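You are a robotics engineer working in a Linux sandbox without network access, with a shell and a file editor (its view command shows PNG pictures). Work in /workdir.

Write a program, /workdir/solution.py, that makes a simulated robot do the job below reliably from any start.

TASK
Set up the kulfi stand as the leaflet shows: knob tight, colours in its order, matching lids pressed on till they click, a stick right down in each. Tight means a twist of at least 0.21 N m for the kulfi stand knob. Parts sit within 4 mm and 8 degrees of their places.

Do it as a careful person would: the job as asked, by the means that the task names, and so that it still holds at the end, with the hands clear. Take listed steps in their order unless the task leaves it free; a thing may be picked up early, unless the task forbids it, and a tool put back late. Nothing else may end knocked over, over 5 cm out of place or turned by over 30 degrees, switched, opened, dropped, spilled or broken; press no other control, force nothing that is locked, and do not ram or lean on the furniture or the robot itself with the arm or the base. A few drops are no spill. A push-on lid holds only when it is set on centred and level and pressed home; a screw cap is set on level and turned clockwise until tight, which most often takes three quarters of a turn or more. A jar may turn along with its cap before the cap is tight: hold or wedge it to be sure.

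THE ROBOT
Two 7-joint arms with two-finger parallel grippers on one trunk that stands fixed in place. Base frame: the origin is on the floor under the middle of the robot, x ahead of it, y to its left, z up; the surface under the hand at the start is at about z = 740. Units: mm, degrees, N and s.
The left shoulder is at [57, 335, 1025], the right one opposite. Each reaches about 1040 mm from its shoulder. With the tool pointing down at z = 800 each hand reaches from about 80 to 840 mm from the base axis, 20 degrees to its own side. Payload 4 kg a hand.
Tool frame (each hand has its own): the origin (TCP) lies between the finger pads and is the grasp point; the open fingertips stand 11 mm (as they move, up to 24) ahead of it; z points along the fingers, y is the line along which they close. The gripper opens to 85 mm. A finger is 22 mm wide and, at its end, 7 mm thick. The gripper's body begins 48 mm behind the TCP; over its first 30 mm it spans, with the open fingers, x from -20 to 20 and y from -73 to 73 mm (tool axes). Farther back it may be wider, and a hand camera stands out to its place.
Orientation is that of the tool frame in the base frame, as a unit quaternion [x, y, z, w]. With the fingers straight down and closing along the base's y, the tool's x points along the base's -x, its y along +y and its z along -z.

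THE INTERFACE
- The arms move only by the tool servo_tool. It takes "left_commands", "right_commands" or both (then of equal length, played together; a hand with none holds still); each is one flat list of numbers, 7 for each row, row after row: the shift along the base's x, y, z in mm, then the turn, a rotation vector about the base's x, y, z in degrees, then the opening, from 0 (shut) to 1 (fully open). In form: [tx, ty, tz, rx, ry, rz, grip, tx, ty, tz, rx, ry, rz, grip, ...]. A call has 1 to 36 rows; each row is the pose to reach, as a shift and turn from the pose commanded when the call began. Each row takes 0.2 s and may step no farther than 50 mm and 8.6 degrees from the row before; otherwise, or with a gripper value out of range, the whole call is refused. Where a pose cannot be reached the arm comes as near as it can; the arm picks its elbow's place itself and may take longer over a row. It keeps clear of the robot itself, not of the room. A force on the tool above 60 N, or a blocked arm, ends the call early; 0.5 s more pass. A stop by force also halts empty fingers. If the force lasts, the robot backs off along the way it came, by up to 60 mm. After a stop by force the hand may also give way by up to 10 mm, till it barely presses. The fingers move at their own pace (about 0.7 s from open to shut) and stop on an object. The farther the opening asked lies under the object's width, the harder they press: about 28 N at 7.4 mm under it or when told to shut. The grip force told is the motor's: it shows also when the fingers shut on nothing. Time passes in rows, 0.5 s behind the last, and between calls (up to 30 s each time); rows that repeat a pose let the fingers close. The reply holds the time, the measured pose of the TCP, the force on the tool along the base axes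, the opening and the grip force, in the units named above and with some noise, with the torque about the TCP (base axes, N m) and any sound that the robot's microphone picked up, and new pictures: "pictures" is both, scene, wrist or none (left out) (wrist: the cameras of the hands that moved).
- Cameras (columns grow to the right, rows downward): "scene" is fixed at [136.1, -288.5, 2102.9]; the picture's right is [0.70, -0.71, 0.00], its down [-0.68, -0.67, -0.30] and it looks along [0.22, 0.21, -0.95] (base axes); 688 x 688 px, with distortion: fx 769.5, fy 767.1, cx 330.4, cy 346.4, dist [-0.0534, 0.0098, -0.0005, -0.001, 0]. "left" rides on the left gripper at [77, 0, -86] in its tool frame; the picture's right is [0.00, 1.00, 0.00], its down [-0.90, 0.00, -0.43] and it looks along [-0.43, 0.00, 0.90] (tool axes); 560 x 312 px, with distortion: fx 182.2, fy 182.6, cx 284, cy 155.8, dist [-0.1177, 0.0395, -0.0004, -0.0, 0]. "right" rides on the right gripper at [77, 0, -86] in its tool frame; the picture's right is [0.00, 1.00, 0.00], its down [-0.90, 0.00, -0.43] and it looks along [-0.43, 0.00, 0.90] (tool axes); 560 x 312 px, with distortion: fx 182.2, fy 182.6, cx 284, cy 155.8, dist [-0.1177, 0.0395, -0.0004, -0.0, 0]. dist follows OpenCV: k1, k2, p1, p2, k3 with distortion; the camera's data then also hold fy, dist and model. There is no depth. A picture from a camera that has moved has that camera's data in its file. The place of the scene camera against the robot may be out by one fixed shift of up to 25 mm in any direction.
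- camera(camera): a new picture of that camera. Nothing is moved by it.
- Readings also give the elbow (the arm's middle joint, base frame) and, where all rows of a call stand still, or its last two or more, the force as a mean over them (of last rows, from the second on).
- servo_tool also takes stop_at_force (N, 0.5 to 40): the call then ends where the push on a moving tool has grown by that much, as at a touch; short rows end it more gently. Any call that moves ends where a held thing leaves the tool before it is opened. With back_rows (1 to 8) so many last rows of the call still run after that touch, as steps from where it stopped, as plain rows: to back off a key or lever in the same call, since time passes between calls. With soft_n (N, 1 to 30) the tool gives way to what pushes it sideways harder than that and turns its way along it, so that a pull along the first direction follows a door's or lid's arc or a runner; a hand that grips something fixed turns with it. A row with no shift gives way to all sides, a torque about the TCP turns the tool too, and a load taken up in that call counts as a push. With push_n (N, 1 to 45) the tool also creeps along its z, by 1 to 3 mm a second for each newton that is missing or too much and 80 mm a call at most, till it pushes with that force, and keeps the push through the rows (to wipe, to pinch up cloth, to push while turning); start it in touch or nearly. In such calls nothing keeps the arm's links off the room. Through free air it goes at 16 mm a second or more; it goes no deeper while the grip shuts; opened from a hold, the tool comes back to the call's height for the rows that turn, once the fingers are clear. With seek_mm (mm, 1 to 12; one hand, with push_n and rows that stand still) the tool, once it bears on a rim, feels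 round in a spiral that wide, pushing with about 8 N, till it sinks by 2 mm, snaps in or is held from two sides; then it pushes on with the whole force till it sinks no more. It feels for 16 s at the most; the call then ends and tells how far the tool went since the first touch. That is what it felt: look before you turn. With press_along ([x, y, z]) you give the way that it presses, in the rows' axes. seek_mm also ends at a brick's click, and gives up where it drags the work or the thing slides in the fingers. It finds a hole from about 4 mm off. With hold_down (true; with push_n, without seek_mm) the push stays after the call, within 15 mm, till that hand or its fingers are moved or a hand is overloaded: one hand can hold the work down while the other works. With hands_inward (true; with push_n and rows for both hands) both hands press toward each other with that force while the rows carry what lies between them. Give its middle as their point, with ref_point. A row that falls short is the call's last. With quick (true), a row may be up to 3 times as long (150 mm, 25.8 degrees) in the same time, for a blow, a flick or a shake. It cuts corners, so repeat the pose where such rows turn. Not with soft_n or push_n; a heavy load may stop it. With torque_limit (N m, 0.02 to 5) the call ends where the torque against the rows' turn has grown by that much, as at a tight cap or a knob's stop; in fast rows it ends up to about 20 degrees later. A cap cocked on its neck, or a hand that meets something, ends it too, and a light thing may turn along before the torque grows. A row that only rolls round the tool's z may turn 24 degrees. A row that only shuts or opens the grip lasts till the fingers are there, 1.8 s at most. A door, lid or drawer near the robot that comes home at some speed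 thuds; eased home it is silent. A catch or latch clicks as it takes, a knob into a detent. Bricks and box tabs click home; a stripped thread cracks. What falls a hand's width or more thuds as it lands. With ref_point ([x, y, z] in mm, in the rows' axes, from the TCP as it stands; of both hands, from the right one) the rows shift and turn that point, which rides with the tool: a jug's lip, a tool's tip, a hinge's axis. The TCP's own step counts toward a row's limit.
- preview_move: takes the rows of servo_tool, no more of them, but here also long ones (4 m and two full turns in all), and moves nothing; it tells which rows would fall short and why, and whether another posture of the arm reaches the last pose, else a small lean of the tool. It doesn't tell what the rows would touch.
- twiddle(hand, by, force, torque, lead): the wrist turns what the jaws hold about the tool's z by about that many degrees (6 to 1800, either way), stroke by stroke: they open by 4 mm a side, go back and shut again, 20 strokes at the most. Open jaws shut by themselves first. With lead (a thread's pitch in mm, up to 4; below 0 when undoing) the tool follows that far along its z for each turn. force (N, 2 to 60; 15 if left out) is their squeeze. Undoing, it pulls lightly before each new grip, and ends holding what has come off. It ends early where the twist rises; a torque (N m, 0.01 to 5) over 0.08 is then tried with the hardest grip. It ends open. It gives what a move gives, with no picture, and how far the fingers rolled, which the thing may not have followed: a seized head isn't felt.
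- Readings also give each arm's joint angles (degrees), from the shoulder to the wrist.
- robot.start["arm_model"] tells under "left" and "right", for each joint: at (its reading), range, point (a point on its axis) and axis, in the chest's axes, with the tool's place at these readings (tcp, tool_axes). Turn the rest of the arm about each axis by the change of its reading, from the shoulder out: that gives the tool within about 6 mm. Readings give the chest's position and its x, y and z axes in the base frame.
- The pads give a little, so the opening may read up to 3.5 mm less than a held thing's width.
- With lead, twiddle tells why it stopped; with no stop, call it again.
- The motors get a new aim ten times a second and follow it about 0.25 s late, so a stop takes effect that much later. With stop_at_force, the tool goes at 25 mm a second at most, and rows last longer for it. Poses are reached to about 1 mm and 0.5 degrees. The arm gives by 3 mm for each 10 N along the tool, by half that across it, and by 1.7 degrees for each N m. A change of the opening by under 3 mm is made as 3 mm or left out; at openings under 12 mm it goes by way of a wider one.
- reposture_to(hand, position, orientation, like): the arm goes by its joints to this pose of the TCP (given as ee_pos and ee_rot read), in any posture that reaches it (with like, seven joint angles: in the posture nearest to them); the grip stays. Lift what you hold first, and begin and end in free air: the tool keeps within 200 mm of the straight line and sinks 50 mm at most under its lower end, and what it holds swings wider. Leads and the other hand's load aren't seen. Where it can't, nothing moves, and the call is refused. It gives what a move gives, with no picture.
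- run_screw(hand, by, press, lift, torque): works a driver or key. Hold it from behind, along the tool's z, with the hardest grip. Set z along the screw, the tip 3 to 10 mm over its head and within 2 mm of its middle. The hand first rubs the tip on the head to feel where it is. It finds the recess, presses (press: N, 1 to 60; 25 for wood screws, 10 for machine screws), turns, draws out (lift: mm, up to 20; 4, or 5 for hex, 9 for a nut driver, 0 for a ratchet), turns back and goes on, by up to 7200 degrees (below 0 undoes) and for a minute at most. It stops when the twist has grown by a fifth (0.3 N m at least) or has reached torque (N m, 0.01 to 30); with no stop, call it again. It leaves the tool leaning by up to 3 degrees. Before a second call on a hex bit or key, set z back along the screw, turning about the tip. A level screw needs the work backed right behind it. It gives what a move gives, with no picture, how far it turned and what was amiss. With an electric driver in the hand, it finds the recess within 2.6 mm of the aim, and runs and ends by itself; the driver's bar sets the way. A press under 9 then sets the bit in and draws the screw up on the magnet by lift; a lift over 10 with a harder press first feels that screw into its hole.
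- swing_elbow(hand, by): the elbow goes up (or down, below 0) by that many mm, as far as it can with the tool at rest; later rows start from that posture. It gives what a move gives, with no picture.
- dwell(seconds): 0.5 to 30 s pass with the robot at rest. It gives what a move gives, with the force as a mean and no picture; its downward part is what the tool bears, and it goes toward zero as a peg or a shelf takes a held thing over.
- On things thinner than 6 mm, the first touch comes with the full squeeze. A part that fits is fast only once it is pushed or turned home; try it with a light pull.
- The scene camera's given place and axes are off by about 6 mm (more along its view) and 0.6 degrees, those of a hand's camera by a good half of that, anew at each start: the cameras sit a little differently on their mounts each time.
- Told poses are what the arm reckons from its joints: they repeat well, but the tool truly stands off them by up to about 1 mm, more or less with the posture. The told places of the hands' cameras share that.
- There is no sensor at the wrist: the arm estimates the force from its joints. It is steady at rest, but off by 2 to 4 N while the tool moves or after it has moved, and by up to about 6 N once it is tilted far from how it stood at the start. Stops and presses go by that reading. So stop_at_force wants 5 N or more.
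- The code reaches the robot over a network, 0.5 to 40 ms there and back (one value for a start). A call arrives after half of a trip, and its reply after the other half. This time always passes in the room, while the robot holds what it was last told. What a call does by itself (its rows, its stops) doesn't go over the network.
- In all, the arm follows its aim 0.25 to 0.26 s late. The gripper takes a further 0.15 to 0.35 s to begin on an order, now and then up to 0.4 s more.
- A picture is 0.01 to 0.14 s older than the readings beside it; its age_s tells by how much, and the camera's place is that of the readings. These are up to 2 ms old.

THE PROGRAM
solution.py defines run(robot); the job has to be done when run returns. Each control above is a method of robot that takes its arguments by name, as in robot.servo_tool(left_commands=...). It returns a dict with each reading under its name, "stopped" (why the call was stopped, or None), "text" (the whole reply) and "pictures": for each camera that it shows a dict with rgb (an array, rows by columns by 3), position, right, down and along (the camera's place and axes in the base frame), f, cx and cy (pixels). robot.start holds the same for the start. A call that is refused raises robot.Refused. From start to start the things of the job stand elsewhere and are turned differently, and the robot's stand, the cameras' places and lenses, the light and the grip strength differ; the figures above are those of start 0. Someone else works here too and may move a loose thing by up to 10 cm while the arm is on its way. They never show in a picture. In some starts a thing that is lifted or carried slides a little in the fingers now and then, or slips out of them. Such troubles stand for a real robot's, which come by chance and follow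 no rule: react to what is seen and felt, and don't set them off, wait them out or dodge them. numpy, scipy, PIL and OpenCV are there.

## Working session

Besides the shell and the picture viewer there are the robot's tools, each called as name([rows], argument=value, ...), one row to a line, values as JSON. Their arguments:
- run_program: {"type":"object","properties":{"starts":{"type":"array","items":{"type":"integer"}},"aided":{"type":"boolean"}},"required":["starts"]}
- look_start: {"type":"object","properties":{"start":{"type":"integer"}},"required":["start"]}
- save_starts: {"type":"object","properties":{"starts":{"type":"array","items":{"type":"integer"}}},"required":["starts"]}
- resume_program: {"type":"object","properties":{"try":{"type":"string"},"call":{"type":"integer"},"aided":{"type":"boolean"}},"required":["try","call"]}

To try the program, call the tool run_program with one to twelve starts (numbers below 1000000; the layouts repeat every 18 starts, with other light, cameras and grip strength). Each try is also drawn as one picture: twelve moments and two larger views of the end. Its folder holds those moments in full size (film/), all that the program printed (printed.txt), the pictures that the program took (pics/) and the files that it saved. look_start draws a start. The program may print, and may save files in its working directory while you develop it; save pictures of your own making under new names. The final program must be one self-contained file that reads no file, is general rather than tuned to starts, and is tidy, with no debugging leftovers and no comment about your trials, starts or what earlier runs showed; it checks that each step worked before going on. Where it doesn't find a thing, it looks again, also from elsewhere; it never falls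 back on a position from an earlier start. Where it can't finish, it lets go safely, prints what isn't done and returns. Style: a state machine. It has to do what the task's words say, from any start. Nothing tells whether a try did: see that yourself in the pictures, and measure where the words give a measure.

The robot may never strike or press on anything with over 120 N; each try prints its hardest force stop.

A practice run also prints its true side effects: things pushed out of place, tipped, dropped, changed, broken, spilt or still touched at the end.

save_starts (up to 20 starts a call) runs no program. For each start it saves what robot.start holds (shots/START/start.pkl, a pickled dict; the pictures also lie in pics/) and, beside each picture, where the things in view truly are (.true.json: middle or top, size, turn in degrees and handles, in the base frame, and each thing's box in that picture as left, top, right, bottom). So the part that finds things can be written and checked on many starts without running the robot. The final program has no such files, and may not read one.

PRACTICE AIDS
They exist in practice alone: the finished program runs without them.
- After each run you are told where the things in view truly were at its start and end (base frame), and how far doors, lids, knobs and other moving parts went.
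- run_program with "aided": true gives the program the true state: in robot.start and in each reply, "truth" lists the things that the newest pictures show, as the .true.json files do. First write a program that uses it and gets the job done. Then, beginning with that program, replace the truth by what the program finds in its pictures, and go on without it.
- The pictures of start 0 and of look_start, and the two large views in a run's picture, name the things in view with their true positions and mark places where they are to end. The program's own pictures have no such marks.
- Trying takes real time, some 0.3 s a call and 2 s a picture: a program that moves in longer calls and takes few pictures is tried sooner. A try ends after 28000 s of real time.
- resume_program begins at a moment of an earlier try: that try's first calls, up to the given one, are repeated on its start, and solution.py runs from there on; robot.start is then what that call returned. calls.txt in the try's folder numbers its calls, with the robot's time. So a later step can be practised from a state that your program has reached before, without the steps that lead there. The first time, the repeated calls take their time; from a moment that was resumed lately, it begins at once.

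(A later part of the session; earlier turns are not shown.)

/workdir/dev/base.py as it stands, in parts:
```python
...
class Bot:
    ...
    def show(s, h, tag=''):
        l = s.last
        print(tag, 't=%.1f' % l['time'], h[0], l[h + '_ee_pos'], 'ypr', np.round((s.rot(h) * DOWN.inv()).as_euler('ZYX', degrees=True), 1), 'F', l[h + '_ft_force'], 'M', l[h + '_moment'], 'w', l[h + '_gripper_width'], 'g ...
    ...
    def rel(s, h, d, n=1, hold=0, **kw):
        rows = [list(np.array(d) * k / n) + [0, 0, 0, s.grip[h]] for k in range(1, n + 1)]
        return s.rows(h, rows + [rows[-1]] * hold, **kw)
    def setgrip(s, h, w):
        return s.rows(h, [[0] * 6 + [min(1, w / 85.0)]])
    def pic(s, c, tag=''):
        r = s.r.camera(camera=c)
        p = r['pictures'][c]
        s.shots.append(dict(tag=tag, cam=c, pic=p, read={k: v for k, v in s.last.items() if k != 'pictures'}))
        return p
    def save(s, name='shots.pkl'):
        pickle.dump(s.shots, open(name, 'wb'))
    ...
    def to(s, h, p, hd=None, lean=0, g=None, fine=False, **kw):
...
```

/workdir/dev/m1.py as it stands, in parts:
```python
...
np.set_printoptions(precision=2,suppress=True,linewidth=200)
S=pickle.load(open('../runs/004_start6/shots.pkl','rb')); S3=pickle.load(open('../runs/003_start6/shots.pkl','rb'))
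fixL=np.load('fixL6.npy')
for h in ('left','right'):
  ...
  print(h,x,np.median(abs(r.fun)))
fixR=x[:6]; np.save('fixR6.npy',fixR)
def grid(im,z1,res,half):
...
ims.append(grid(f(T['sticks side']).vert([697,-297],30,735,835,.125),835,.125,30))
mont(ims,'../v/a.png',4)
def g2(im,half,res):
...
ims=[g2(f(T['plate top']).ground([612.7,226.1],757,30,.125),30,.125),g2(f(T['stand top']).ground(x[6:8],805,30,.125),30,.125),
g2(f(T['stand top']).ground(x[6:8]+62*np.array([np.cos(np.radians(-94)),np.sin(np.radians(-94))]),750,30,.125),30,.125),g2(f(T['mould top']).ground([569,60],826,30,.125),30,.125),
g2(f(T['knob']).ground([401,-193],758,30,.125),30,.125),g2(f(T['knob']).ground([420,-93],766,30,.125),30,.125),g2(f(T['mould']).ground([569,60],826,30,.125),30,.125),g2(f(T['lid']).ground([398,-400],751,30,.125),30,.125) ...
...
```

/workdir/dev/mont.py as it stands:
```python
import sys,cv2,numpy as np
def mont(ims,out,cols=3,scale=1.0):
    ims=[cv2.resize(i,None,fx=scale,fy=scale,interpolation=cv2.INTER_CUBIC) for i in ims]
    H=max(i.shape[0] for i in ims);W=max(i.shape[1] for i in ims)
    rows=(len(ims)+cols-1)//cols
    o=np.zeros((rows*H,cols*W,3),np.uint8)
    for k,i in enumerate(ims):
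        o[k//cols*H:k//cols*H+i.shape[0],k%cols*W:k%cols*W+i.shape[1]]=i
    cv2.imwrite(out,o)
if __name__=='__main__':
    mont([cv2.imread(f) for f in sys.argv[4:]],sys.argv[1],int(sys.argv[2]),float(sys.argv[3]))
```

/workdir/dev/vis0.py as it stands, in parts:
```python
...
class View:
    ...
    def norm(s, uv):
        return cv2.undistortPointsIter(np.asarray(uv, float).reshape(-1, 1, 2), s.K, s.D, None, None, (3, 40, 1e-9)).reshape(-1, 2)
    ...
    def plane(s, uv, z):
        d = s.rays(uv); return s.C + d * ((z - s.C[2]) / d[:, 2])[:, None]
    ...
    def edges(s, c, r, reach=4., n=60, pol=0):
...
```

resume_program(try="005_start6", call=47, aided=true)

```text
start 6: the program ran to its end; ended at 161 s after 31 calls; force stops 0; side effects: ku knob is still touched; picture: runs/007_start6/film.png
truly, at the start (base frame, mm): kulfi stand middle [563.0, -75.0, 780.0], turned -94.0 degrees; holed kulfi plate middle [613.0, 225.0, 748.0], turned -136.0 degrees; filled kulfi mould middle [355.0, -76.0, 782.0], turned -96.0 degrees; kulfi stick middle [675.0, -220.0, 813.0], turned -74.0 degrees; filled kulfi mould middle [398.0, 149.0, 782.0], turned 69.0 degrees; kulfi stick middle [688.0, -258.0, 813.0], turned -74.0 degrees; filled kulfi mould middle [378.0, 235.0, 782.0], turned -11.0 degrees; kulfi stick middle [697.0, -297.0, 813.0], turned -74.0 degrees; filled kulfi mould middle [444.0, 217.0, 782.0], turned -90.0 degrees; kulfi stick middle [709.0, -335.0, 813.0], turned -74.0 degrees; filled kulfi mould middle [415.0, 51.0, 782.0], turned -109.0 degrees; kulfi stick middle [720.0, -374.0, 813.0], turned -74.0 degrees; filled kulfi mould middle [569.0, 59.0, 782.0], turned -89.0 degrees; kulfi stick middle [729.0, -412.0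, 813.0], turned -74.0 degrees; kulfi stand knob middle [420.0, -93.0, 753.0], turned -143.0 degrees; kulfi mould lid middle [398.0, -400.0, 749.0], turned 105.0 degrees
truly, at the end (base frame, mm): kulfi stand middle [564.0, -73.0, 780.0], turned -109.0 degrees; holed kulfi plate middle [564.0, -73.0, 800.0], turned -168.0 degrees; filled kulfi mould middle [355.0, -76.0, 782.0], turned -96.0 degrees; kulfi stick middle [675.0, -220.0, 813.0], turned -74.0 degrees; filled kulfi mould middle [398.0, 149.0, 782.0], turned 69.0 degrees; kulfi stick middle [688.0, -258.0, 813.0], turned -74.0 degrees; filled kulfi mould middle [378.0, 235.0, 782.0], turned -11.0 degrees; kulfi stick middle [697.0, -297.0, 813.0], turned -74.0 degrees; filled kulfi mould middle [444.0, 217.0, 782.0], turned -90.0 degrees; kulfi stick middle [709.0, -335.0, 813.0], turned -74.0 degrees; filled kulfi mould middle [415.0, 51.0, 782.0], turned -109.0 degrees; kulfi stick middle [720.0, -374.0, 813.0], turned -74.0 degrees; filled kulfi mould middle [569.0, 59.0, 782.0], turned -89.0 degrees; kulfi stick middle [729.0, -412.0, 813.0], turned -74.0 degrees; kulfi stand knob middle [564.0, -73.0, 821.0], turned 173.0 degrees; kulfi mould lid middle [398.0, -400.0, 749.0], turned 105.0 degrees
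.4 gf 28.5 stop None {}
   wall 206.4 [8.1, 51.0, -36.6, 76.5, 31.1, 62.3, -38.2] [('stand', [563.0, -74.0, 780.0], -94.0, 740.0), (' knob', [563.0, -74.0, 821.0], -148.0, 808.0)]
roll -10 t=151.5 r [562.0, -73.3, 841.4] ypr [ 0.7 -0.   0.2] F [-1.3, -3.3, 12.5] M [0.11, 0.58, 0.31] w 30.0 gf 28.8 stop None {}
   wall 211.1 [9.5, 50.3, -33.8, 76.6, 28.9, 61.6, -46.6] [('stand', [563.0, -74.0, 780.0], -94.0, 740.0), (' knob', [563.0, -74.0, 821.0], -157.0, 808.0)]
roll -10 t=152.8 r [562.5, -73.1, 841.4] ypr [-8.9 -0.4  0.1] F [-1.7, -2.1, 9.8] M [-0.21, 0.12, 0.68] w 30.0 gf 28.4 stop None {}
   wall 214.9 [10.8, 49.4, -31.1, 76.9, 26.8, 60.5, -55.0] [('stand', [563.0, -73.0, 780.0], -95.0, 740.0), (' knob', [563.0, -73.0, 821.0], -166.0, 808.0)]
roll -10 t=154.1 r [563.6, -72.4, 840.9] ypr [-18.9  -0.4   0.2] F [-1.0, -0.9, 10.8] M [-0.09, 0.12, 0.72] w 30.4 gf 28.8 stop None {}
   wall 218.4 [12.2, 48.9, -28.4, 76.7, 24.6, 60.0, -63.4] [('stand', [564.0, -73.0, 780.0], -99.0, 740.0), (' knob', [564.0, -73.0, 821.0], -175.0, 808.0)]
roll -10 t=155.5 r [563.7, -72.2, 840.6] ypr [-28.7  -0.1   0.4] F [0.9, 1.3, 9.1] M [-0.11, 0.17, 0.76] w 31.2 gf 28.7 stop None {}
   wall 221.7 [12.9, 48.7, -26.8, 76.6, 23.0, 59.6, -72.1] [('stand', [564.0, -73.0, 780.0], -104.0, 740.0), (' knob', [564.0, -73.0, 821.0], 179.0, 808.0)]
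roll -10 t=156.9 r [563.5, -72.2, 839.4] ypr [-39.2  -0.1   0.3] F [0.1, 1.9, 6.5] M [-0.05, 0.32, 0.49] w 32.0 gf 28.7 stop None {}
   wall 224.8 [14.3, 48.2, -23.9, 76.7, 20.6, 59.1, -80.8] [('stand', [564.0, -73.0, 780.0], -106.0, 740.0), (' knob', [564.0, -73.0, 821.0], 176.0, 808.0)]
roll -10 t=158.2 r [563.5, -73.0, 838.6] ypr [-49.1  -0.3   0.2] F [-0.1, -0.7, 5.8] M [0.0, 0.23, 0.5] w 32.4 gf 28.7 stop None {}
   wall 227.8 [15.9, 47.7, -20.9, 76.9, 18.4, 58.4, -89.3] [('stand', [564.0, -73.0, 780.0], -108.0, 740.0), (' knob', [564.0, -73.0, 821.0], 174.0, 808.0)]
roll -10 t=159.5 r [563.4, -72.8, 837.5] ypr [-59.5  -0.1   0.2] F [0.4, 0.7, 5.3] M [-0.05, 0.38, 0.09] w 32.4 gf 28.4 stop None {}
   wall 231.7 [17.4, 47.3, -18.1, 77.0, 15.8, 57.9, -97.8] [('stand', [564.0, -73.0, 780.0], -109.0, 740.0), (' knob', [564.0, -73.0, 821.0], 173.0, 808.0)]
roll -10 t=160.9 r [563.4, -72.6, 837.0] ypr [-69.8   0.1   0.2] F [1.2, 2.8, 2.3] M [-0.16, 0.13, 0.11] w 30.8 gf 28.4 stop None {}
   wall 234.6 [18.0, 47.2, -16.7, 77.0, 14.3, 57.6, -107.0] [('stand', [564.0, -73.0, 780.0], -109.0, 740.0), (' knob', [564.0, -73.0, 821.0], 173.0, 808.0)]
```

```bash
cd /workdir; sed -e "s/the commanded pose.*//" -e "s/('plate[^)]*),//" runs/007_start6/printed.txt | cut -c1-260 | tail -44
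```

```text
back t=99.3 r [562.8, -73.6, 845.6] ypr [1.602e+02 0.000e+00 1.000e-01] F [0.5, -0.9, 6.0] M [0.09, 0.41, 0.05] w 32.0 gf 29.2 stop None {}
   wall 76.0 [-0.3, 59.9, -60.5, 75.5, 51.8, 73.4, 98.9] [('stand', [563.0, -74.0, 780.0], -94.0, 740.0), (' knob', [563.0, -74.0, 825.0], -8.0, 812.0)]
roll -270 t=103.6 r [562.7, -73.5, 844.7] ypr [-1.096e+02  6.000e-01  1.000e-01] F [-0.6, 1.2, 5.7] M [-0.15, 0.03, 0.03] w 31.6 gf 29.0 stop None {}
   wall 86.6 [56.5, 57.1, 62.0, 79.2, -51.3, 73.3, -101.1] [('stand', [563.0, -74.0, 780.0], -94.0, 740.0), (' knob', [563.0, -74.0, 824.0], 83.0, 811.0)]
back t=109.8 r [562.2, -73.7, 844.7] ypr [160.4  -0.   -0.2] F [-0.8, 0.5, 5.0] M [-0.36, 0.36, 0.1] w 31.6 gf 28.7 stop None {}
   wall 94.7 [-0.4, 59.8, -60.2, 75.9, 51.6, 72.8, 99.1] [('stand', [562.0, -74.0, 780.0], -94.0, 740.0), (' knob', [562.0, -74.0, 824.0], 83.0, 811.0)]
roll -270 t=114.1 r [562.8, -73.9, 843.5] ypr [-1.098e+02  3.000e-01  1.000e-01] F [-2.3, 0.5, 6.9] M [-0.09, 0.16, 0.15] w 31.6 gf 29.2 stop None {}
   wall 106.6 [56.5, 57.3, 61.9, 79.0, -51.1, 73.3, -101.5] [('stand', [562.0, -74.0, 780.0], -94.0, 740.0), (' knob', [562.0, -74.0, 823.0], 175.0, 810.0)]
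back t=120.3 r [562.8, -73.8, 843.6] ypr [1.602e+02 1.000e-01 3.000e-01] F [-0.8, -0.5, 6.3] M [-0.22, 0.32, -0.07] w 31.6 gf 28.9 stop None {}
   wall 115.6 [-0.1, 60.0, -60.2, 75.4, 51.8, 73.3, 99.0] [('stand', [562.0, -74.0, 780.0], -94.0, 740.0), (' knob', [562.0, -74.0, 823.0], 175.0, 810.0)]
roll -270 t=124.6 r [562.5, -74.1, 842.5] ypr [-109.6    0.4    0. ] F [-1.6, -1.0, 6.0] M [0.22, -0.03, -0.13] w 30.4 gf 29.3 stop None {}
   wall 132.6 [56.5, 57.4, 62.0, 79.2, -51.3, 73.2, -101.2] [('stand', [562.0, -74.0, 780.0], -94.0, 740.0), (' knob', [562.0, -74.0, 822.0], -88.0, 809.0)]
back t=131.0 r [562.1, -73.3, 843.5] ypr [ 1.602e+02  1.000e-01 -0.000e+00] F [-1.1, 0.5, 6.8] M [-0.16, 0.35, 0.07] w 30.4 gf 28.8 stop None {}
   wall 144.0 [-0.2, 59.7, -59.9, 75.9, 51.6, 72.7, 98.9] [('stand', [562.0, -74.0, 780.0], -94.0, 740.0), (' knob', [562.0, -74.0, 822.0], -88.0, 809.0)]
roll -270 t=135.3 r [562.6, -73.6, 842.6] ypr [-1.097e+02  5.000e-01  1.000e-01] F [-1.6, -0.3, 7.9] M [-0.04, 0.17, 0.17] w 30.4 gf 28.9 stop None {}
   wall 163.4 [57.2, 58.3, 64.0, 79.2, -53.0, 74.3, -100.3] [('stand', [562.0, -74.0, 780.0], -94.0, 740.0), (' knob', [562.0, -74.0, 821.0], 2.0, 808.0)]
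back t=141.7 r [562.6, -73.3, 841.9] ypr [160.4   0.    0. ] F [-4.0, -3.2, 11.9] M [0.09, 0.13, 0.05] w 30.4 gf 29.0 stop None {}
   wall 176.1 [-1.8, 63.1, -66.3, 75.7, 57.2, 76.3, 96.3] [('stand', [562.0, -74.0, 780.0], -94.0, 740.0), (' knob', [562.0, -74.0, 821.0], 2.0, 808.0)]
roll -110 t=144.8 r [561.9, -73.7, 841.6] ypr [50.2  0.1  0. ] F [-3.9, -2.2, 10.6] M [0.19, 0.26, 0.21] w 30.4 gf 28.8 stop None {}
   wall 190.3 [4.6, 54.0, -45.5, 76.1, 39.1, 65.9, -3.7] [('stand', [562.0, -74.0, 780.0], -94.0, 740.0), (' knob', [562.0, -74.0, 821.0], -108.0, 808.0)]
roll -10 t=146.2 r [561.9, -73.7, 841.6] ypr [40.5 -0.   0.1] F [-3.6, -2.0, 12.4] M [-0.14, 0.3, 0.22] w 30.4 gf 28.3 stop None {}
   wall 194.3 [5.5, 53.1, -43.1, 76.2, 37.0, 64.9, -12.1] [('stand', [562.0, -74.0, 780.0], -94.0, 740.0), (' knob', [562.0, -74.0, 821.0], -118.0, 808.0)]
roll -10 t=147.5 r [561.9, -73.6, 841.5] ypr [30.3 -0.1  0.2] F [-3.5, -0.1, 11.1] M [-0.33, 0.3, 0.25] w 30.4 gf 28.8 stop None {}
   wall 198.2 [6.5, 52.3, -40.5, 76.3, 34.7, 63.9, -20.8] [('stand', [563.0, -74.0, 780.0], -94.0, 740.0), (' knob', [563.0, -74.0, 821.0], -128.0, 808.0)]
roll -10 t=148.8 r [561.9, -73.5, 841.5] ypr [20.4 -0.1  0.5] F [-2.7, -1.8, 10.7] M [-0.1, 0.46, 0.31] w 30.4 gf 28.7 stop None {}
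   wall 202.3 [7.5, 51.4, -38.0, 76.5, 32.4, 62.9, -29.2] [('stand', [563.0, -74.0, 780.0], -94.0, 740.0), (' knob', [563.0, -74.0, 821.0], -138.0, 808.0)]
roll -10 t=150.2 r [561.9, -73.5, 841.5] ypr [10.6 -0.   0.5] F [-3.9, -0.5, 9.2] M [-0.27, 0.33, 0.1] w 30.4 gf 28.5 stop None {}
   wall 206.4 [8.1, 51.0, -36.6, 76.5, 31.1, 62.3, -38.2] [('stand', [563.0, -74.0, 780.0], -94.0, 740.0), (' knob', [563.0, -74.0, 821.0], -148.0, 808.0)]
roll -10 t=151.5 r [562.0, -73.3, 841.4] ypr [ 0.7 -0.   0.2] F [-1.3, -3.3, 12.5] M [0.11, 0.58, 0.31] w 30.0 gf 28.8 stop None {}
   wall 211.1 [9.5, 50.3, -33.8, 76.6, 28.9, 61.6, -46.6] [('stand', [563.0, -74.0, 780.0], -94.0, 740.0), (' knob', [563.0, -74.0, 821.0], -157.0, 808.0)]
roll -10 t=152.8 r [562.5, -73.1, 841.4] ypr [-8.9 -0.4  0.1] F [-1.7, -2.1, 9.8] M [-0.21, 0.12, 0.68] w 30.0 gf 28.4 stop None {}
   wall 214.9 [10.8, 49.4, -31.1, 76.9, 26.8, 60.5, -55.0] [('stand', [563.0, -73.0, 780.0], -95.0, 740.0), (' knob', [563.0, -73.0, 821.0], -166.0, 808.0)]
roll -10 t=154.1 r [563.6, -72.4, 840.9] ypr [-18.9  -0.4   0.2] F [-1.0, -0.9, 10.8] M [-0.09, 0.12, 0.72] w 30.4 gf 28.8 stop None {}
   wall 218.4 [12.2, 48.9, -28.4, 76.7, 24.6, 60.0, -63.4] [('stand', [564.0, -73.0, 780.0], -99.0, 740.0), (' knob', [564.0, -73.0, 821.0], -175.0, 808.0)]
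roll -10 t=155.5 r [563.7, -72.2, 840.6] ypr [-28.7  -0.1   0.4] F [0.9, 1.3, 9.1] M [-0.11, 0.17, 0.76] w 31.2 gf 28.7 stop None {}
   wall 221.7 [12.9, 48.7, -26.8, 76.6, 23.0, 59.6, -72.1] [('stand', [564.0, -73.0, 780.0], -104.0, 740.0), (' knob', [564.0, -73.0, 821.0], 179.0, 808.0)]
roll -10 t=156.9 r [563.5, -72.2, 839.4] ypr [-39.2  -0.1   0.3] F [0.1, 1.9, 6.5] M [-0.05, 0.32, 0.49] w 32.0 gf 28.7 stop None {}
   wall 224.8 [14.3, 48.2, -23.9, 76.7, 20.6, 59.1, -80.8] [('stand', [564.0, -73.0, 780.0], -106.0, 740.0), (' knob', [564.0, -73.0, 821.0], 176.0, 808.0)]
roll -10 t=158.2 r [563.5, -73.0, 838.6] ypr [-49.1  -0.3   0.2] F [-0.1, -0.7, 5.8] M [0.0, 0.23, 0.5] w 32.4 gf 28.7 stop None {}
   wall 227.8 [15.9, 47.7, -20.9, 76.9, 18.4, 58.4, -89.3] [('stand', [564.0, -73.0, 780.0], -108.0, 740.0), (' knob', [564.0, -73.0, 821.0], 174.0, 808.0)]
roll -10 t=159.5 r [563.4, -72.8, 837.5] ypr [-59.5  -0.1   0.2] F [0.4, 0.7, 5.3] M [-0.05, 0.38, 0.09] w 32.4 gf 28.4 stop None {}
   wall 231.7 [17.4, 47.3, -18.1, 77.0, 15.8, 57.9, -97.8] [('stand', [564.0, -73.0, 780.0], -109.0, 740.0), (' knob', [564.0, -73.0, 821.0], 173.0, 808.0)]
roll -10 t=160.9 r [563.4, -72.6, 837.0] ypr [-69.8   0.1   0.2] F [1.2, 2.8, 2.3] M [-0.16, 0.13, 0.11] w 30.8 gf 28.4 stop None {}
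   wall 234.6 [18.0, 47.2, -16.7, 77.0, 14.3, 57.6, -107.0] [('stand', [564.0, -73.0, 780.0], -109.0, 740.0), (' knob', [564.0, -73.0, 821.0], 173.0, 808.0)]
```

```bash
cd /workdir/dev; cat > m2.py <<'EOF'
from vis0 import *
from mont import mont
np.set_printoptions(precision=2,suppress=True,linewidth=200)
S=pickle.load(open('../runs/004_start6/shots.pkl','rb')); S3=pickle.load(open('../runs/003_start6/shots.pkl','rb'))
fixL=np.load('fixL6.npy');fixR=np.load('fixR6.npy')
f=lambda s:View(s['pic'],fixL if s['cam']=='left' else fixR)
sc=View(S[0]['pic'])
print(sc.plane([[381,449],[327,474],[414,405],[439,443],[325,414],[394,519],[365,310]],751))
def fit(v,c,r,z):
    x=np.array([c[0],c[1],r],float)
    for reach in (6,4,3):
        e=v.edges(np.array([x[0],x[1],z]),x[2],reach); p=v.plane(e,z)[:,:2]
        x=least_squares(lambda x:np.linalg.norm(p-x[:2],axis=1)-x[2],x,loss='cauchy',f_scale=.3).x
    return x
T={s['tag']:s for s in S3}
print('mould',fit(f(T['mould top']),[569,59],21,826),fit(f(T['mould']),[569,59],21,826))
v=f([s for s in S if s['tag']=='lid'][0])
cv2.imwrite('../v/a.png',cv2.resize(v.rgb[:,:,::-1],None,fx=3,fy=3,interpolation=cv2.INTER_CUBIC))
off=np.array([398,-400,751])-sc.plane([[394,519]],751)[0]
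for c in sc.plane([[381,449],[327,474],[414,405],[439,443],[325,414],[394,519]],751)+off:
    print([fit(f(s),c,24.5,751) for s in S if s['tag']=='lid'][0])
EOF
python3 m2.py
```

```text
[[ 441.27 -268.1   751.  ]
 [ 342.77 -252.89  751.  ]
 [ 530.85 -237.04  751.  ]
 [ 528.12 -313.9   751.  ]
 [ 396.36 -166.11  751.  ]
 [ 393.15 -375.61  751.  ]
 [ 557.8   -49.77  751.  ]]
mould [567.53  60.28  20.07] [567.46  59.04  19.58]
[ 444.57 -291.51   23.69]
[ 346.9  -277.     24.09]
[ 534.23 -261.99   23.71]
[ 531.54 -339.18   23.33]Traceback (most recent call last):
  File "/workdir/dev/m2.py", line 21, in <module>
    print([fit(f(s),c,24.5,751) for s in S if s['tag']=='lid'][0])
           ~~~^^^^^^^^^^^^^^^^^
  File "/workdir/dev/m2.py", line 12, in fit
    e=v.edges(np.array([x[0],x[1],z]),x[2],reach); p=v.plane(e,z)[:,:2]
                                                     ~~~~~~~^^^^^
  File "/workdir/dev/vis0.py", line 27, in plane
    d = s.rays(uv); return s.C + d * ((z - s.C[2]) / d[:, 2])[:, None]
  File "/workdir/dev/vis0.py", line 25, in rays
    n = s.norm(uv); return np.c_[n, np.ones(len(n))] @ s.R.T
  File "/workdir/dev/vis0.py", line 23, in norm
    return cv2.undistortPointsIter(np.asarray(uv, float).reshape(-1, 1, 2), s.K, s.D, None, None, (3, 40, 1e-9)).reshape(-1, 2)
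           ~~~~~~~~~~~~~~~~~~~~~~~^^^^^^^^^^^^^^^^^^^^^^^^^^^^^^^^^^^^^^^^^^^^^^^^^^^^^^^^^^^^^^^^^^^^^^^^^^^^^^
cv2.error: OpenCV(4.12.0) /io/opencv/modules/calib3d/src/undistort.dispatch.cpp:347: error: (-215:Assertion failed) CV_IS_MAT(_src) && CV_IS_MAT(_dst) && (_src->rows == 1 || _src->cols == 1) && (_dst->rows == 1 || _dst->cols == 1) && _src->cols + _src->rows - 1 == _dst->rows + _dst->cols - 1 && (CV_MAT_TYPE(_src->type) == CV_32FC2 || CV_MAT_TYPE(_src->type) == CV_64FC2) && (CV_MAT_TYPE(_dst->type) == CV_32FC2 || CV_MAT_TYPE(_dst->type) == CV_64FC2) in function 'cvUndistortPointsInternal'
```

```bash
cd /workdir/dev; cat > e5.py <<'EOF'
import time
def run(robot):
    b = Bot(robot); S = np.array([561.65, -73.9])
    T0 = time.time()
    def tr(c):
        print('   wall %.1f' % (time.time() - T0), [(t['name'][-5:], t['centre'], t['yaw'], t['tilt'], t['foot_top_z']) for t in b.last['truth'] if np.hypot(t['centre'][0] - c[0], t['centre'][1] - c[1]) < 70])
    h = 'right'
    b.setgrip(h, 50); b.to(h, list(S) + [950]); b.to(h, [420, -400, 980], 0)
    H = list(S + 62 * np.array([math.cos(math.radians(26)), math.sin(math.radians(26))]))
    h = 'left'; M = [567.7, 60.0]
    b.to(h, M + [900], 0, g=60/85); b.pic(h, 'mould')
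    b.to(h, M + [826], 0); b.setgrip(h, 0); b.show(h, 'grip'); b.pic(h, 'mould held')
    b.to(h, M + [930], 0); b.show(h, 'lift'); b.pic(h, 'mould held')
    b.to(h, H + [930], -64); b.to(h, H + [895], -64); b.pic(h, 'mould over'); tr(H)
    b.rel(h, [0, 0, -65], n=10, stop_at_force=6); b.show(h, 'down'); b.pic(h, 'mould in'); tr(H)
    b.setgrip(h, 54); b.to(h, H + [900], -64); b.pic(h, 'mould done'); tr(H)
    b.to(h, [380, 520, 1020], 30)
    h = 'right'; L = [444.8, -291.3]
    b.to(h, L + [830], 0, g=64/85); b.pic(h, 'lid')
    b.to(h, L + [764], 0); b.setgrip(h, 0); b.show(h, 'grip'); b.pic(h, 'lid held')
    b.to(h, L + [900], 0); b.pic(h, 'lid held')
    b.to(h, H + [900], 116); b.pic(h, 'lid over'); b.to(h, H + [868], 116, fine=True); b.pic(h, 'lid over'); tr(H)
    b.rel(h, [0, 0, -24], n=8, stop_at_force=5); b.show(h, 'touch'); tr(H)
    for i in range(6):
        b.rel(h, [0, 0, -2], n=1); b.show(h, 'press'); tr(H)
        if 'heard' in b.last or b.last[h + '_ft_force'][2] > 35: break
    b.pic(h, 'lid on')
    b.rel(h, [0, 0, b.last[h + '_ft_force'][2] * .3]); b.show(h, 'unload')
    b.setgrip(h, 60); b.to(h, H + [900], 116); b.pic(h, 'lid done'); tr(H)
    K = [696.5, -296.5]
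    b.to(h, K + [920], 16, g=24/85); b.pic(h, 'stick')
    b.to(h, K + [879], 16); b.pic(h, 'stick'); b.setgrip(h, 0); b.show(h, 'grip'); b.pic(h, 'stick held')
    b.to(h, K + [1000], 16); b.show(h, 'lift'); b.pic(h, 'stick held')
    b.to(h, H + [1000], 16); b.pic(h, 'stick over'); b.to(h, H + [980], 16, fine=True); b.pic(h, 'stick over'); tr(H)
    b.rel(h, [0, 0, -105], n=20, stop_at_force=6); b.show(h, 'down'); b.pic(h, 'stick in'); tr(H)
    for i in range(4):
        b.rel(h, [0, 0, -2], n=1); b.show(h, 'press'); tr(H)
    b.rel(h, [0, 0, b.last[h + '_ft_force'][2] * .3]); b.show(h, 'unload')
    b.setgrip(h, 24); b.to(h, H + [950], 16); b.pic(h, 'stick done'); tr(H)
    b.save()
EOF
cat base.py e5.py > ../solution.py
```

```text
(no output)
```

resume_program(try="005_start6", call=47, aided=true)

```text
start 6: the program ran to its end; ended at 131 s after 70 calls; force stops 0; side effects: none; picture: runs/008_start6/film.png
truly, at the start (base frame, mm): kulfi stand middle [563.0, -75.0, 780.0], turned -94.0 degrees; holed kulfi plate middle [613.0, 225.0, 748.0], turned -136.0 degrees; filled kulfi mould middle [355.0, -76.0, 782.0], turned -96.0 degrees; kulfi stick middle [675.0, -220.0, 813.0], turned -74.0 degrees; filled kulfi mould middle [398.0, 149.0, 782.0], turned 69.0 degrees; kulfi stick middle [688.0, -258.0, 813.0], turned -74.0 degrees; filled kulfi mould middle [378.0, 235.0, 782.0], turned -11.0 degrees; kulfi stick middle [697.0, -297.0, 813.0], turned -74.0 degrees; filled kulfi mould middle [444.0, 217.0, 782.0], turned -90.0 degrees; kulfi stick middle [709.0, -335.0, 813.0], turned -74.0 degrees; filled kulfi mould middle [415.0, 51.0, 782.0], turned -109.0 degrees; kulfi stick middle [720.0, -374.0, 813.0], turned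 -74.0 degrees; filled kulfi mould middle [569.0, 59.0, 782.0], turned -89.0 degrees; kulfi stick middle [729.0, -412.0, 813.0], turned -74.0 degrees; kulfi stand knob middle [420.0, -93.0, 753.0], turned -143.0 degrees; kulfi mould lid middle [398.0, -400.0, 749.0], turned 105.0 degrees
truly, at the end (base frame, mm): kulfi stand middle [562.0, -74.0, 780.0], turned -94.0 degrees; holed kulfi plate middle [562.0, -74.0, 800.0], turned -154.0 degrees; filled kulfi mould middle [355.0, -76.0, 782.0], turned -96.0 degrees; kulfi stick middle [676.0, -222.0, 813.0], turned -56.0 degrees; filled kulfi mould middle [398.0, 149.0, 782.0], turned 69.0 degrees; kulfi stick middle [688.0, -255.0, 813.0], turned -75.0 degrees; filled kulfi mould middle [378.0, 235.0, 782.0], turned -11.0 degrees; kulfi stick middle [618.0, -47.0, 829.0], turned -75.0 degrees; filled kulfi mould middle [444.0, 217.0, 782.0], turned -90.0 degrees; kulfi stick middle [708.0, -335.0, 813.0], turned -74.0 degrees; filled kulfi mould middle [415.0, 51.0, 782.0], turned -109.0 degrees; kulfi stick middle [718.0, -374.0, 813.0], turned -74.0 degrees; filled kulfi mould middle [618.0, -47.0, 790.0], turned -153.0 degrees; kulfi stick middle [729.0, -412.0, 813.0], turned -74.0 degrees; kulfi stand knob middle [562.0, -74.0, 828.0], turned -142.0 degrees; kulfi mould lid middle [398.0, -400.0, 749.0], turned 105.0 degrees
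0, 780.0], -94.0, 0, [740.0, 821.0]), ('plate', [562.0, -74.0, 800.0], -154.0, 0, [792.0, 808.0]), ('stick', [619.0, -47.0, 829.0], -75.0, 0, [764.0, 894.0]), ('mould', [618.0, -47.0, 790.0], -153.0, 0, [748.0, 833.0]), (' knob', [562.0, -74.0, 828.0], -142.0, 0, [815.0, 841.0])]
press t=125.1 r [618.1, -46.8, 894.8] ypr [16.   0.  -0.2] F [0.1, -0.6, 3.1] M [-0.06, 0.12, 0.1] w 5.6 gf 26.6 stop None {}
   wall 119.6 [('stand', [562.0, -74.0, 780.0], -94.0, 0, [740.0, 821.0]), ('plate', [562.0, -74.0, 800.0], -154.0, 0, [792.0, 808.0]), ('stick', [619.0, -47.0, 829.0], -75.0, 0, [764.0, 894.0]), ('mould', [618.0, -47.0, 790.0], -153.0, 0, [748.0, 833.0]), (' knob', [562.0, -74.0, 828.0], -142.0, 0, [815.0, 841.0])]
press t=125.8 r [618.5, -46.6, 894.7] ypr [16.  -0.1 -0.2] F [-0.1, -1.0, 5.8] M [0.01, 0.17, 0.2] w 5.6 gf 27.0 stop None {}
   wall 121.1 [('stand', [562.0, -74.0, 780.0], -94.0, 0, [740.0, 821.0]), ('plate', [562.0, -74.0, 800.0], -154.0, 0, [792.0, 808.0]), ('stick', [619.0, -47.0, 829.0], -75.0, 1, [764.0, 894.0]), ('mould', [618.0, -47.0, 790.0], -153.0, 0, [748.0, 833.0]), (' knob', [562.0, -74.0, 828.0], -142.0, 0, [815.0, 841.0])]
press t=126.6 r [618.5, -46.9, 894.7] ypr [16.  -0.3  0.2] F [1.2, 0.5, 7.3] M [-0.32, 0.24, 0.2] w 5.6 gf 26.6 stop None {}
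   wall 122.5 [('stand', [562.0, -74.0, 780.0], -94.0, 0, [740.0, 821.0]), ('plate', [562.0, -74.0, 800.0], -154.0, 0, [792.0, 808.0]), ('stick', [619.0, -47.0, 829.0], -75.0, 1, [764.0, 894.0]), ('mould', [618.0, -47.0, 790.0], -153.0, 0, [748.0, 833.0]), (' knob', [562.0, -74.0, 828.0], -142.0, 0, [815.0, 841.0])]
press t=127.3 r [618.9, -46.8, 894.7] ypr [16.  -0.3  0.2] F [1.1, 0.6, 9.9] M [-0.33, 0.3, 0.18] w 5.6 gf 26.7 stop None {}
   wall 124.8 [('stand', [562.0, -74.0, 780.0], -94.0, 0, [740.0, 821.0]), ('plate', [562.0, -74.0, 800.0], -154.0, 0, [792.0, 808.0]), ('stick', [619.0, -47.0, 829.0], -75.0, 1, [764.0, 894.0]), ('mould', [618.0, -47.0, 790.0], -153.0, 0, [748.0, 833.0]), (' knob', [562.0, -74.0, 828.0], -142.0, 0, [815.0, 841.0])]
unload t=128.0 r [618.9, -46.8, 894.8] ypr [16.  -0.3  0.2] F [1.7, 1.1, 6.2] M [-0.28, 0.21, 0.18] w 5.6 gf 26.4 stop None {}
   wall 130.8 [('stand', [562.0, -74.0, 780.0], -94.0, 0, [740.0, 821.0]), ('plate', [562.0, -74.0, 800.0], -154.0, 0, [792.0, 808.0]), ('stick', [618.0, -47.0, 829.0], -75.0, 0, [764.0, 894.0]), ('mould', [618.0, -47.0, 790.0], -153.0, 0, [748.0, 833.0]), (' knob', [562.0, -74.0, 828.0], -142.0, 0, [815.0, 841.0])]
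```

```bash
cd /workdir; sed -e "s/the commanded pose.*//" -e "s/('plate[^)]*),//" -e "s/('stand[^)]*),//" -e "s/(' knob[^)]*)//" runs/008_start6/printed.txt | cut -c1-260 | tail -44;  python3 dev/mont.py v/a.png 3 1.2 $(ls runs/008_start6/pics/*t.png | tail -21 | head -12); python3 dev/mont.py v/b.png 3 1.2 $(ls runs/008_start6/pics/*t.png | tail -9)
```

```text
grip t=69.7 l [567.7, 60.7, 825.8] ypr [-0.1  0.1  0.5] F [0.2, 0.3, 1.0] M [0.02, 0.08, 0.01] w 42.0 gf 29.2 stop None {}
lift t=70.8 l [567.9, 59.6, 931.1] ypr [-0.2 -0.  -0.2] F [-0.7, 2.7, -3.2] M [-0.49, -0.09, 0.06] w 42.0 gf 28.9 stop None {}
   wall 24.5 [  ('mould', [617.0, -48.0, 852.0], -153.0, 2, [809.0, 895.0]), ]
down t=77.3 l [617.8, -46.1, 833.9] ypr [-64.2   0.   -0.2] F [-0.5, -0.5, 1.2] M [-0.02, -0.17, -0.03] w 42.0 gf 28.9 stop stopped in row 10 (left hand): the force on the tool changed by as much as was asked; 
   wall 31.5 [  ('mould', [618.0, -47.0, 791.0], -153.0, 2, [748.0, 834.0]), ]
   wall 35.0 [  ('mould', [617.0, -47.0, 791.0], -153.0, 1, [748.0, 834.0]), ]
grip t=88.0 r [444.8, -291.2, 763.8] ypr [0.  0.3 0. ] F [1.0, 1.3, 0.3] M [-0.14, 0.36, 0.02] w 48.8 gf 28.8 stop None {}
   wall 66.3 [  ('mould', [617.0, -47.0, 791.0], -153.0, 1, [748.0, 834.0]), ]
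touch t=100.2 r [617.7, -46.4, 855.1] ypr [ 1.161e+02 -1.000e-01 -4.000e-01] F [-0.9, 0.6, -0.1] M [-0.26, -0.13, 0.08] w 48.8 gf 28.4 stop stopped in row 7 (right hand): the force on the tool changed by as much as was asked; 
   wall 69.4 [  ('mould', [617.0, -47.0, 791.0], -153.0, 0, [748.0, 833.0]), ]
press t=101.1 r [617.6, -46.2, 852.5] ypr [ 1.161e+02 -1.000e-01 -4.000e-01] F [0.0, 0.8, -0.8] M [-0.36, 0.11, 0.05] w 48.8 gf 28.9 stop None {}
   wall 71.1 [  ('mould', [617.0, -47.0, 791.0], -153.0, 0, [748.0, 833.0]), ]
press t=101.8 r [617.0, -45.4, 850.3] ypr [ 1.161e+02 -1.000e-01 -4.000e-01] F [-0.5, 0.2, -0.1] M [0.05, -0.12, -0.03] w 48.8 gf 28.6 stop None {}
   wall 73.3 [  ('mould', [617.0, -46.0, 791.0], -153.0, 1, [748.0, 834.0]), ]
press t=102.5 r [617.6, -46.0, 849.3] ypr [ 1.161e+02 -1.000e-01 -4.000e-01] F [-0.4, -0.8, 0.8] M [-0.02, -0.12, 0.08] w 48.8 gf 29.1 stop None {}
   wall 74.8 [  ('mould', [617.0, -46.0, 791.0], -153.0, 1, [748.0, 834.0]), ]
press t=103.2 r [617.5, -46.3, 848.9] ypr [116.1   0.   -0.4] F [-0.8, -1.4, 2.9] M [-0.07, -0.1, 0.07] w 48.8 gf 28.8 stop None {}
   wall 76.1 [  ('mould', [617.0, -47.0, 791.0], -153.0, 0, [748.0, 833.0]), ]
press t=104.0 r [617.5, -46.4, 848.5] ypr [ 1.161e+02 -1.000e-01 -4.000e-01] F [-1.5, -1.5, 6.0] M [-0.08, -0.03, 0.08] w 48.8 gf 29.3 stop None {}
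   wall 77.5 [  ('mould', [617.0, -47.0, 790.0], -153.0, 0, [748.0, 833.0]), ]
press t=104.7 r [617.5, -46.0, 848.3] ypr [ 1.161e+02 -1.000e-01 -4.000e-01] F [-1.0, -1.2, 8.9] M [-0.02, 0.06, 0.07] w 48.8 gf 28.8 stop None {}
   wall 78.9 [  ('mould', [617.0, -46.0, 790.0], -152.0, 0, [748.0, 833.0]), ]
unload t=105.5 r [617.5, -46.1, 848.5] ypr [116.1   0.   -0.4] F [-0.2, -0.7, 4.8] M [-0.05, 0.09, 0.02] w 48.8 gf 29.0 stop None {}
   wall 86.3 [  ('mould', [617.0, -47.0, 790.0], -152.0, 0, [748.0, 833.0]), ]
grip t=113.4 r [696.2, -296.8, 878.7] ypr [16.1  0.2 -0.3] F [0.2, 0.1, 0.1] M [0.21, 0.16, 0.13] w 5.6 gf 26.1 stop None {}
lift t=114.9 r [696.7, -296.8, 1000.9] ypr [16.1  0.  -0.1] F [0.8, 1.3, -1.2] M [-0.2, 0.24, 0.22] w 5.6 gf 26.8 stop None {}
   wall 109.4 [  ('stick', [618.0, -47.0, 914.0], -75.0, 0, [849.0, 979.0]), ('mould', [617.0, -47.0, 790.0], -152.0, 0, [748.0, 833.0]), ]
down t=124.3 r [618.1, -46.9, 894.8] ypr [16.   0.  -0.1] F [0.5, -0.3, 0.6] M [-0.04, 0.06, 0.1] w 5.6 gf 26.6 stop stopped in row 18 (right hand): the force on the tool changed by as much as was asked; 
   wall 118.2 [  ('stick', [619.0, -47.0, 829.0], -75.0, 0, [764.0, 894.0]), ('mould', [618.0, -47.0, 790.0], -153.0, 0, [748.0, 833.0]), ]
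press t=125.1 r [618.1, -46.8, 894.8] ypr [16.   0.  -0.2] F [0.1, -0.6, 3.1] M [-0.06, 0.12, 0.1] w 5.6 gf 26.6 stop None {}
   wall 119.6 [  ('stick', [619.0, -47.0, 829.0], -75.0, 0, [764.0, 894.0]), ('mould', [618.0, -47.0, 790.0], -153.0, 0, [748.0, 833.0]), ]
press t=125.8 r [618.5, -46.6, 894.7] ypr [16.  -0.1 -0.2] F [-0.1, -1.0, 5.8] M [0.01, 0.17, 0.2] w 5.6 gf 27.0 stop None {}
   wall 121.1 [  ('stick', [619.0, -47.0, 829.0], -75.0, 1, [764.0, 894.0]), ('mould', [618.0, -47.0, 790.0], -153.0, 0, [748.0, 833.0]), ]
press t=126.6 r [618.5, -46.9, 894.7] ypr [16.  -0.3  0.2] F [1.2, 0.5, 7.3] M [-0.32, 0.24, 0.2] w 5.6 gf 26.6 stop None {}
   wall 122.5 [  ('stick', [619.0, -47.0, 829.0], -75.0, 1, [764.0, 894.0]), ('mould', [618.0, -47.0, 790.0], -153.0, 0, [748.0, 833.0]), ]
press t=127.3 r [618.9, -46.8, 894.7] ypr [16.  -0.3  0.2] F [1.1, 0.6, 9.9] M [-0.33, 0.3, 0.18] w 5.6 gf 26.7 stop None {}
   wall 124.8 [  ('stick', [619.0, -47.0, 829.0], -75.0, 1, [764.0, 894.0]), ('mould', [618.0, -47.0, 790.0], -153.0, 0, [748.0, 833.0]), ]
unload t=128.0 r [618.9, -46.8, 894.8] ypr [16.  -0.3  0.2] F [1.7, 1.1, 6.2] M [-0.28, 0.21, 0.18] w 5.6 gf 26.4 stop None {}
   wall 130.8 [  ('stick', [618.0, -47.0, 829.0], -75.0, 0, [764.0, 894.0]), ('mould', [618.0, -47.0, 790.0], -153.0, 0, [748.0, 833.0]), ]
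```

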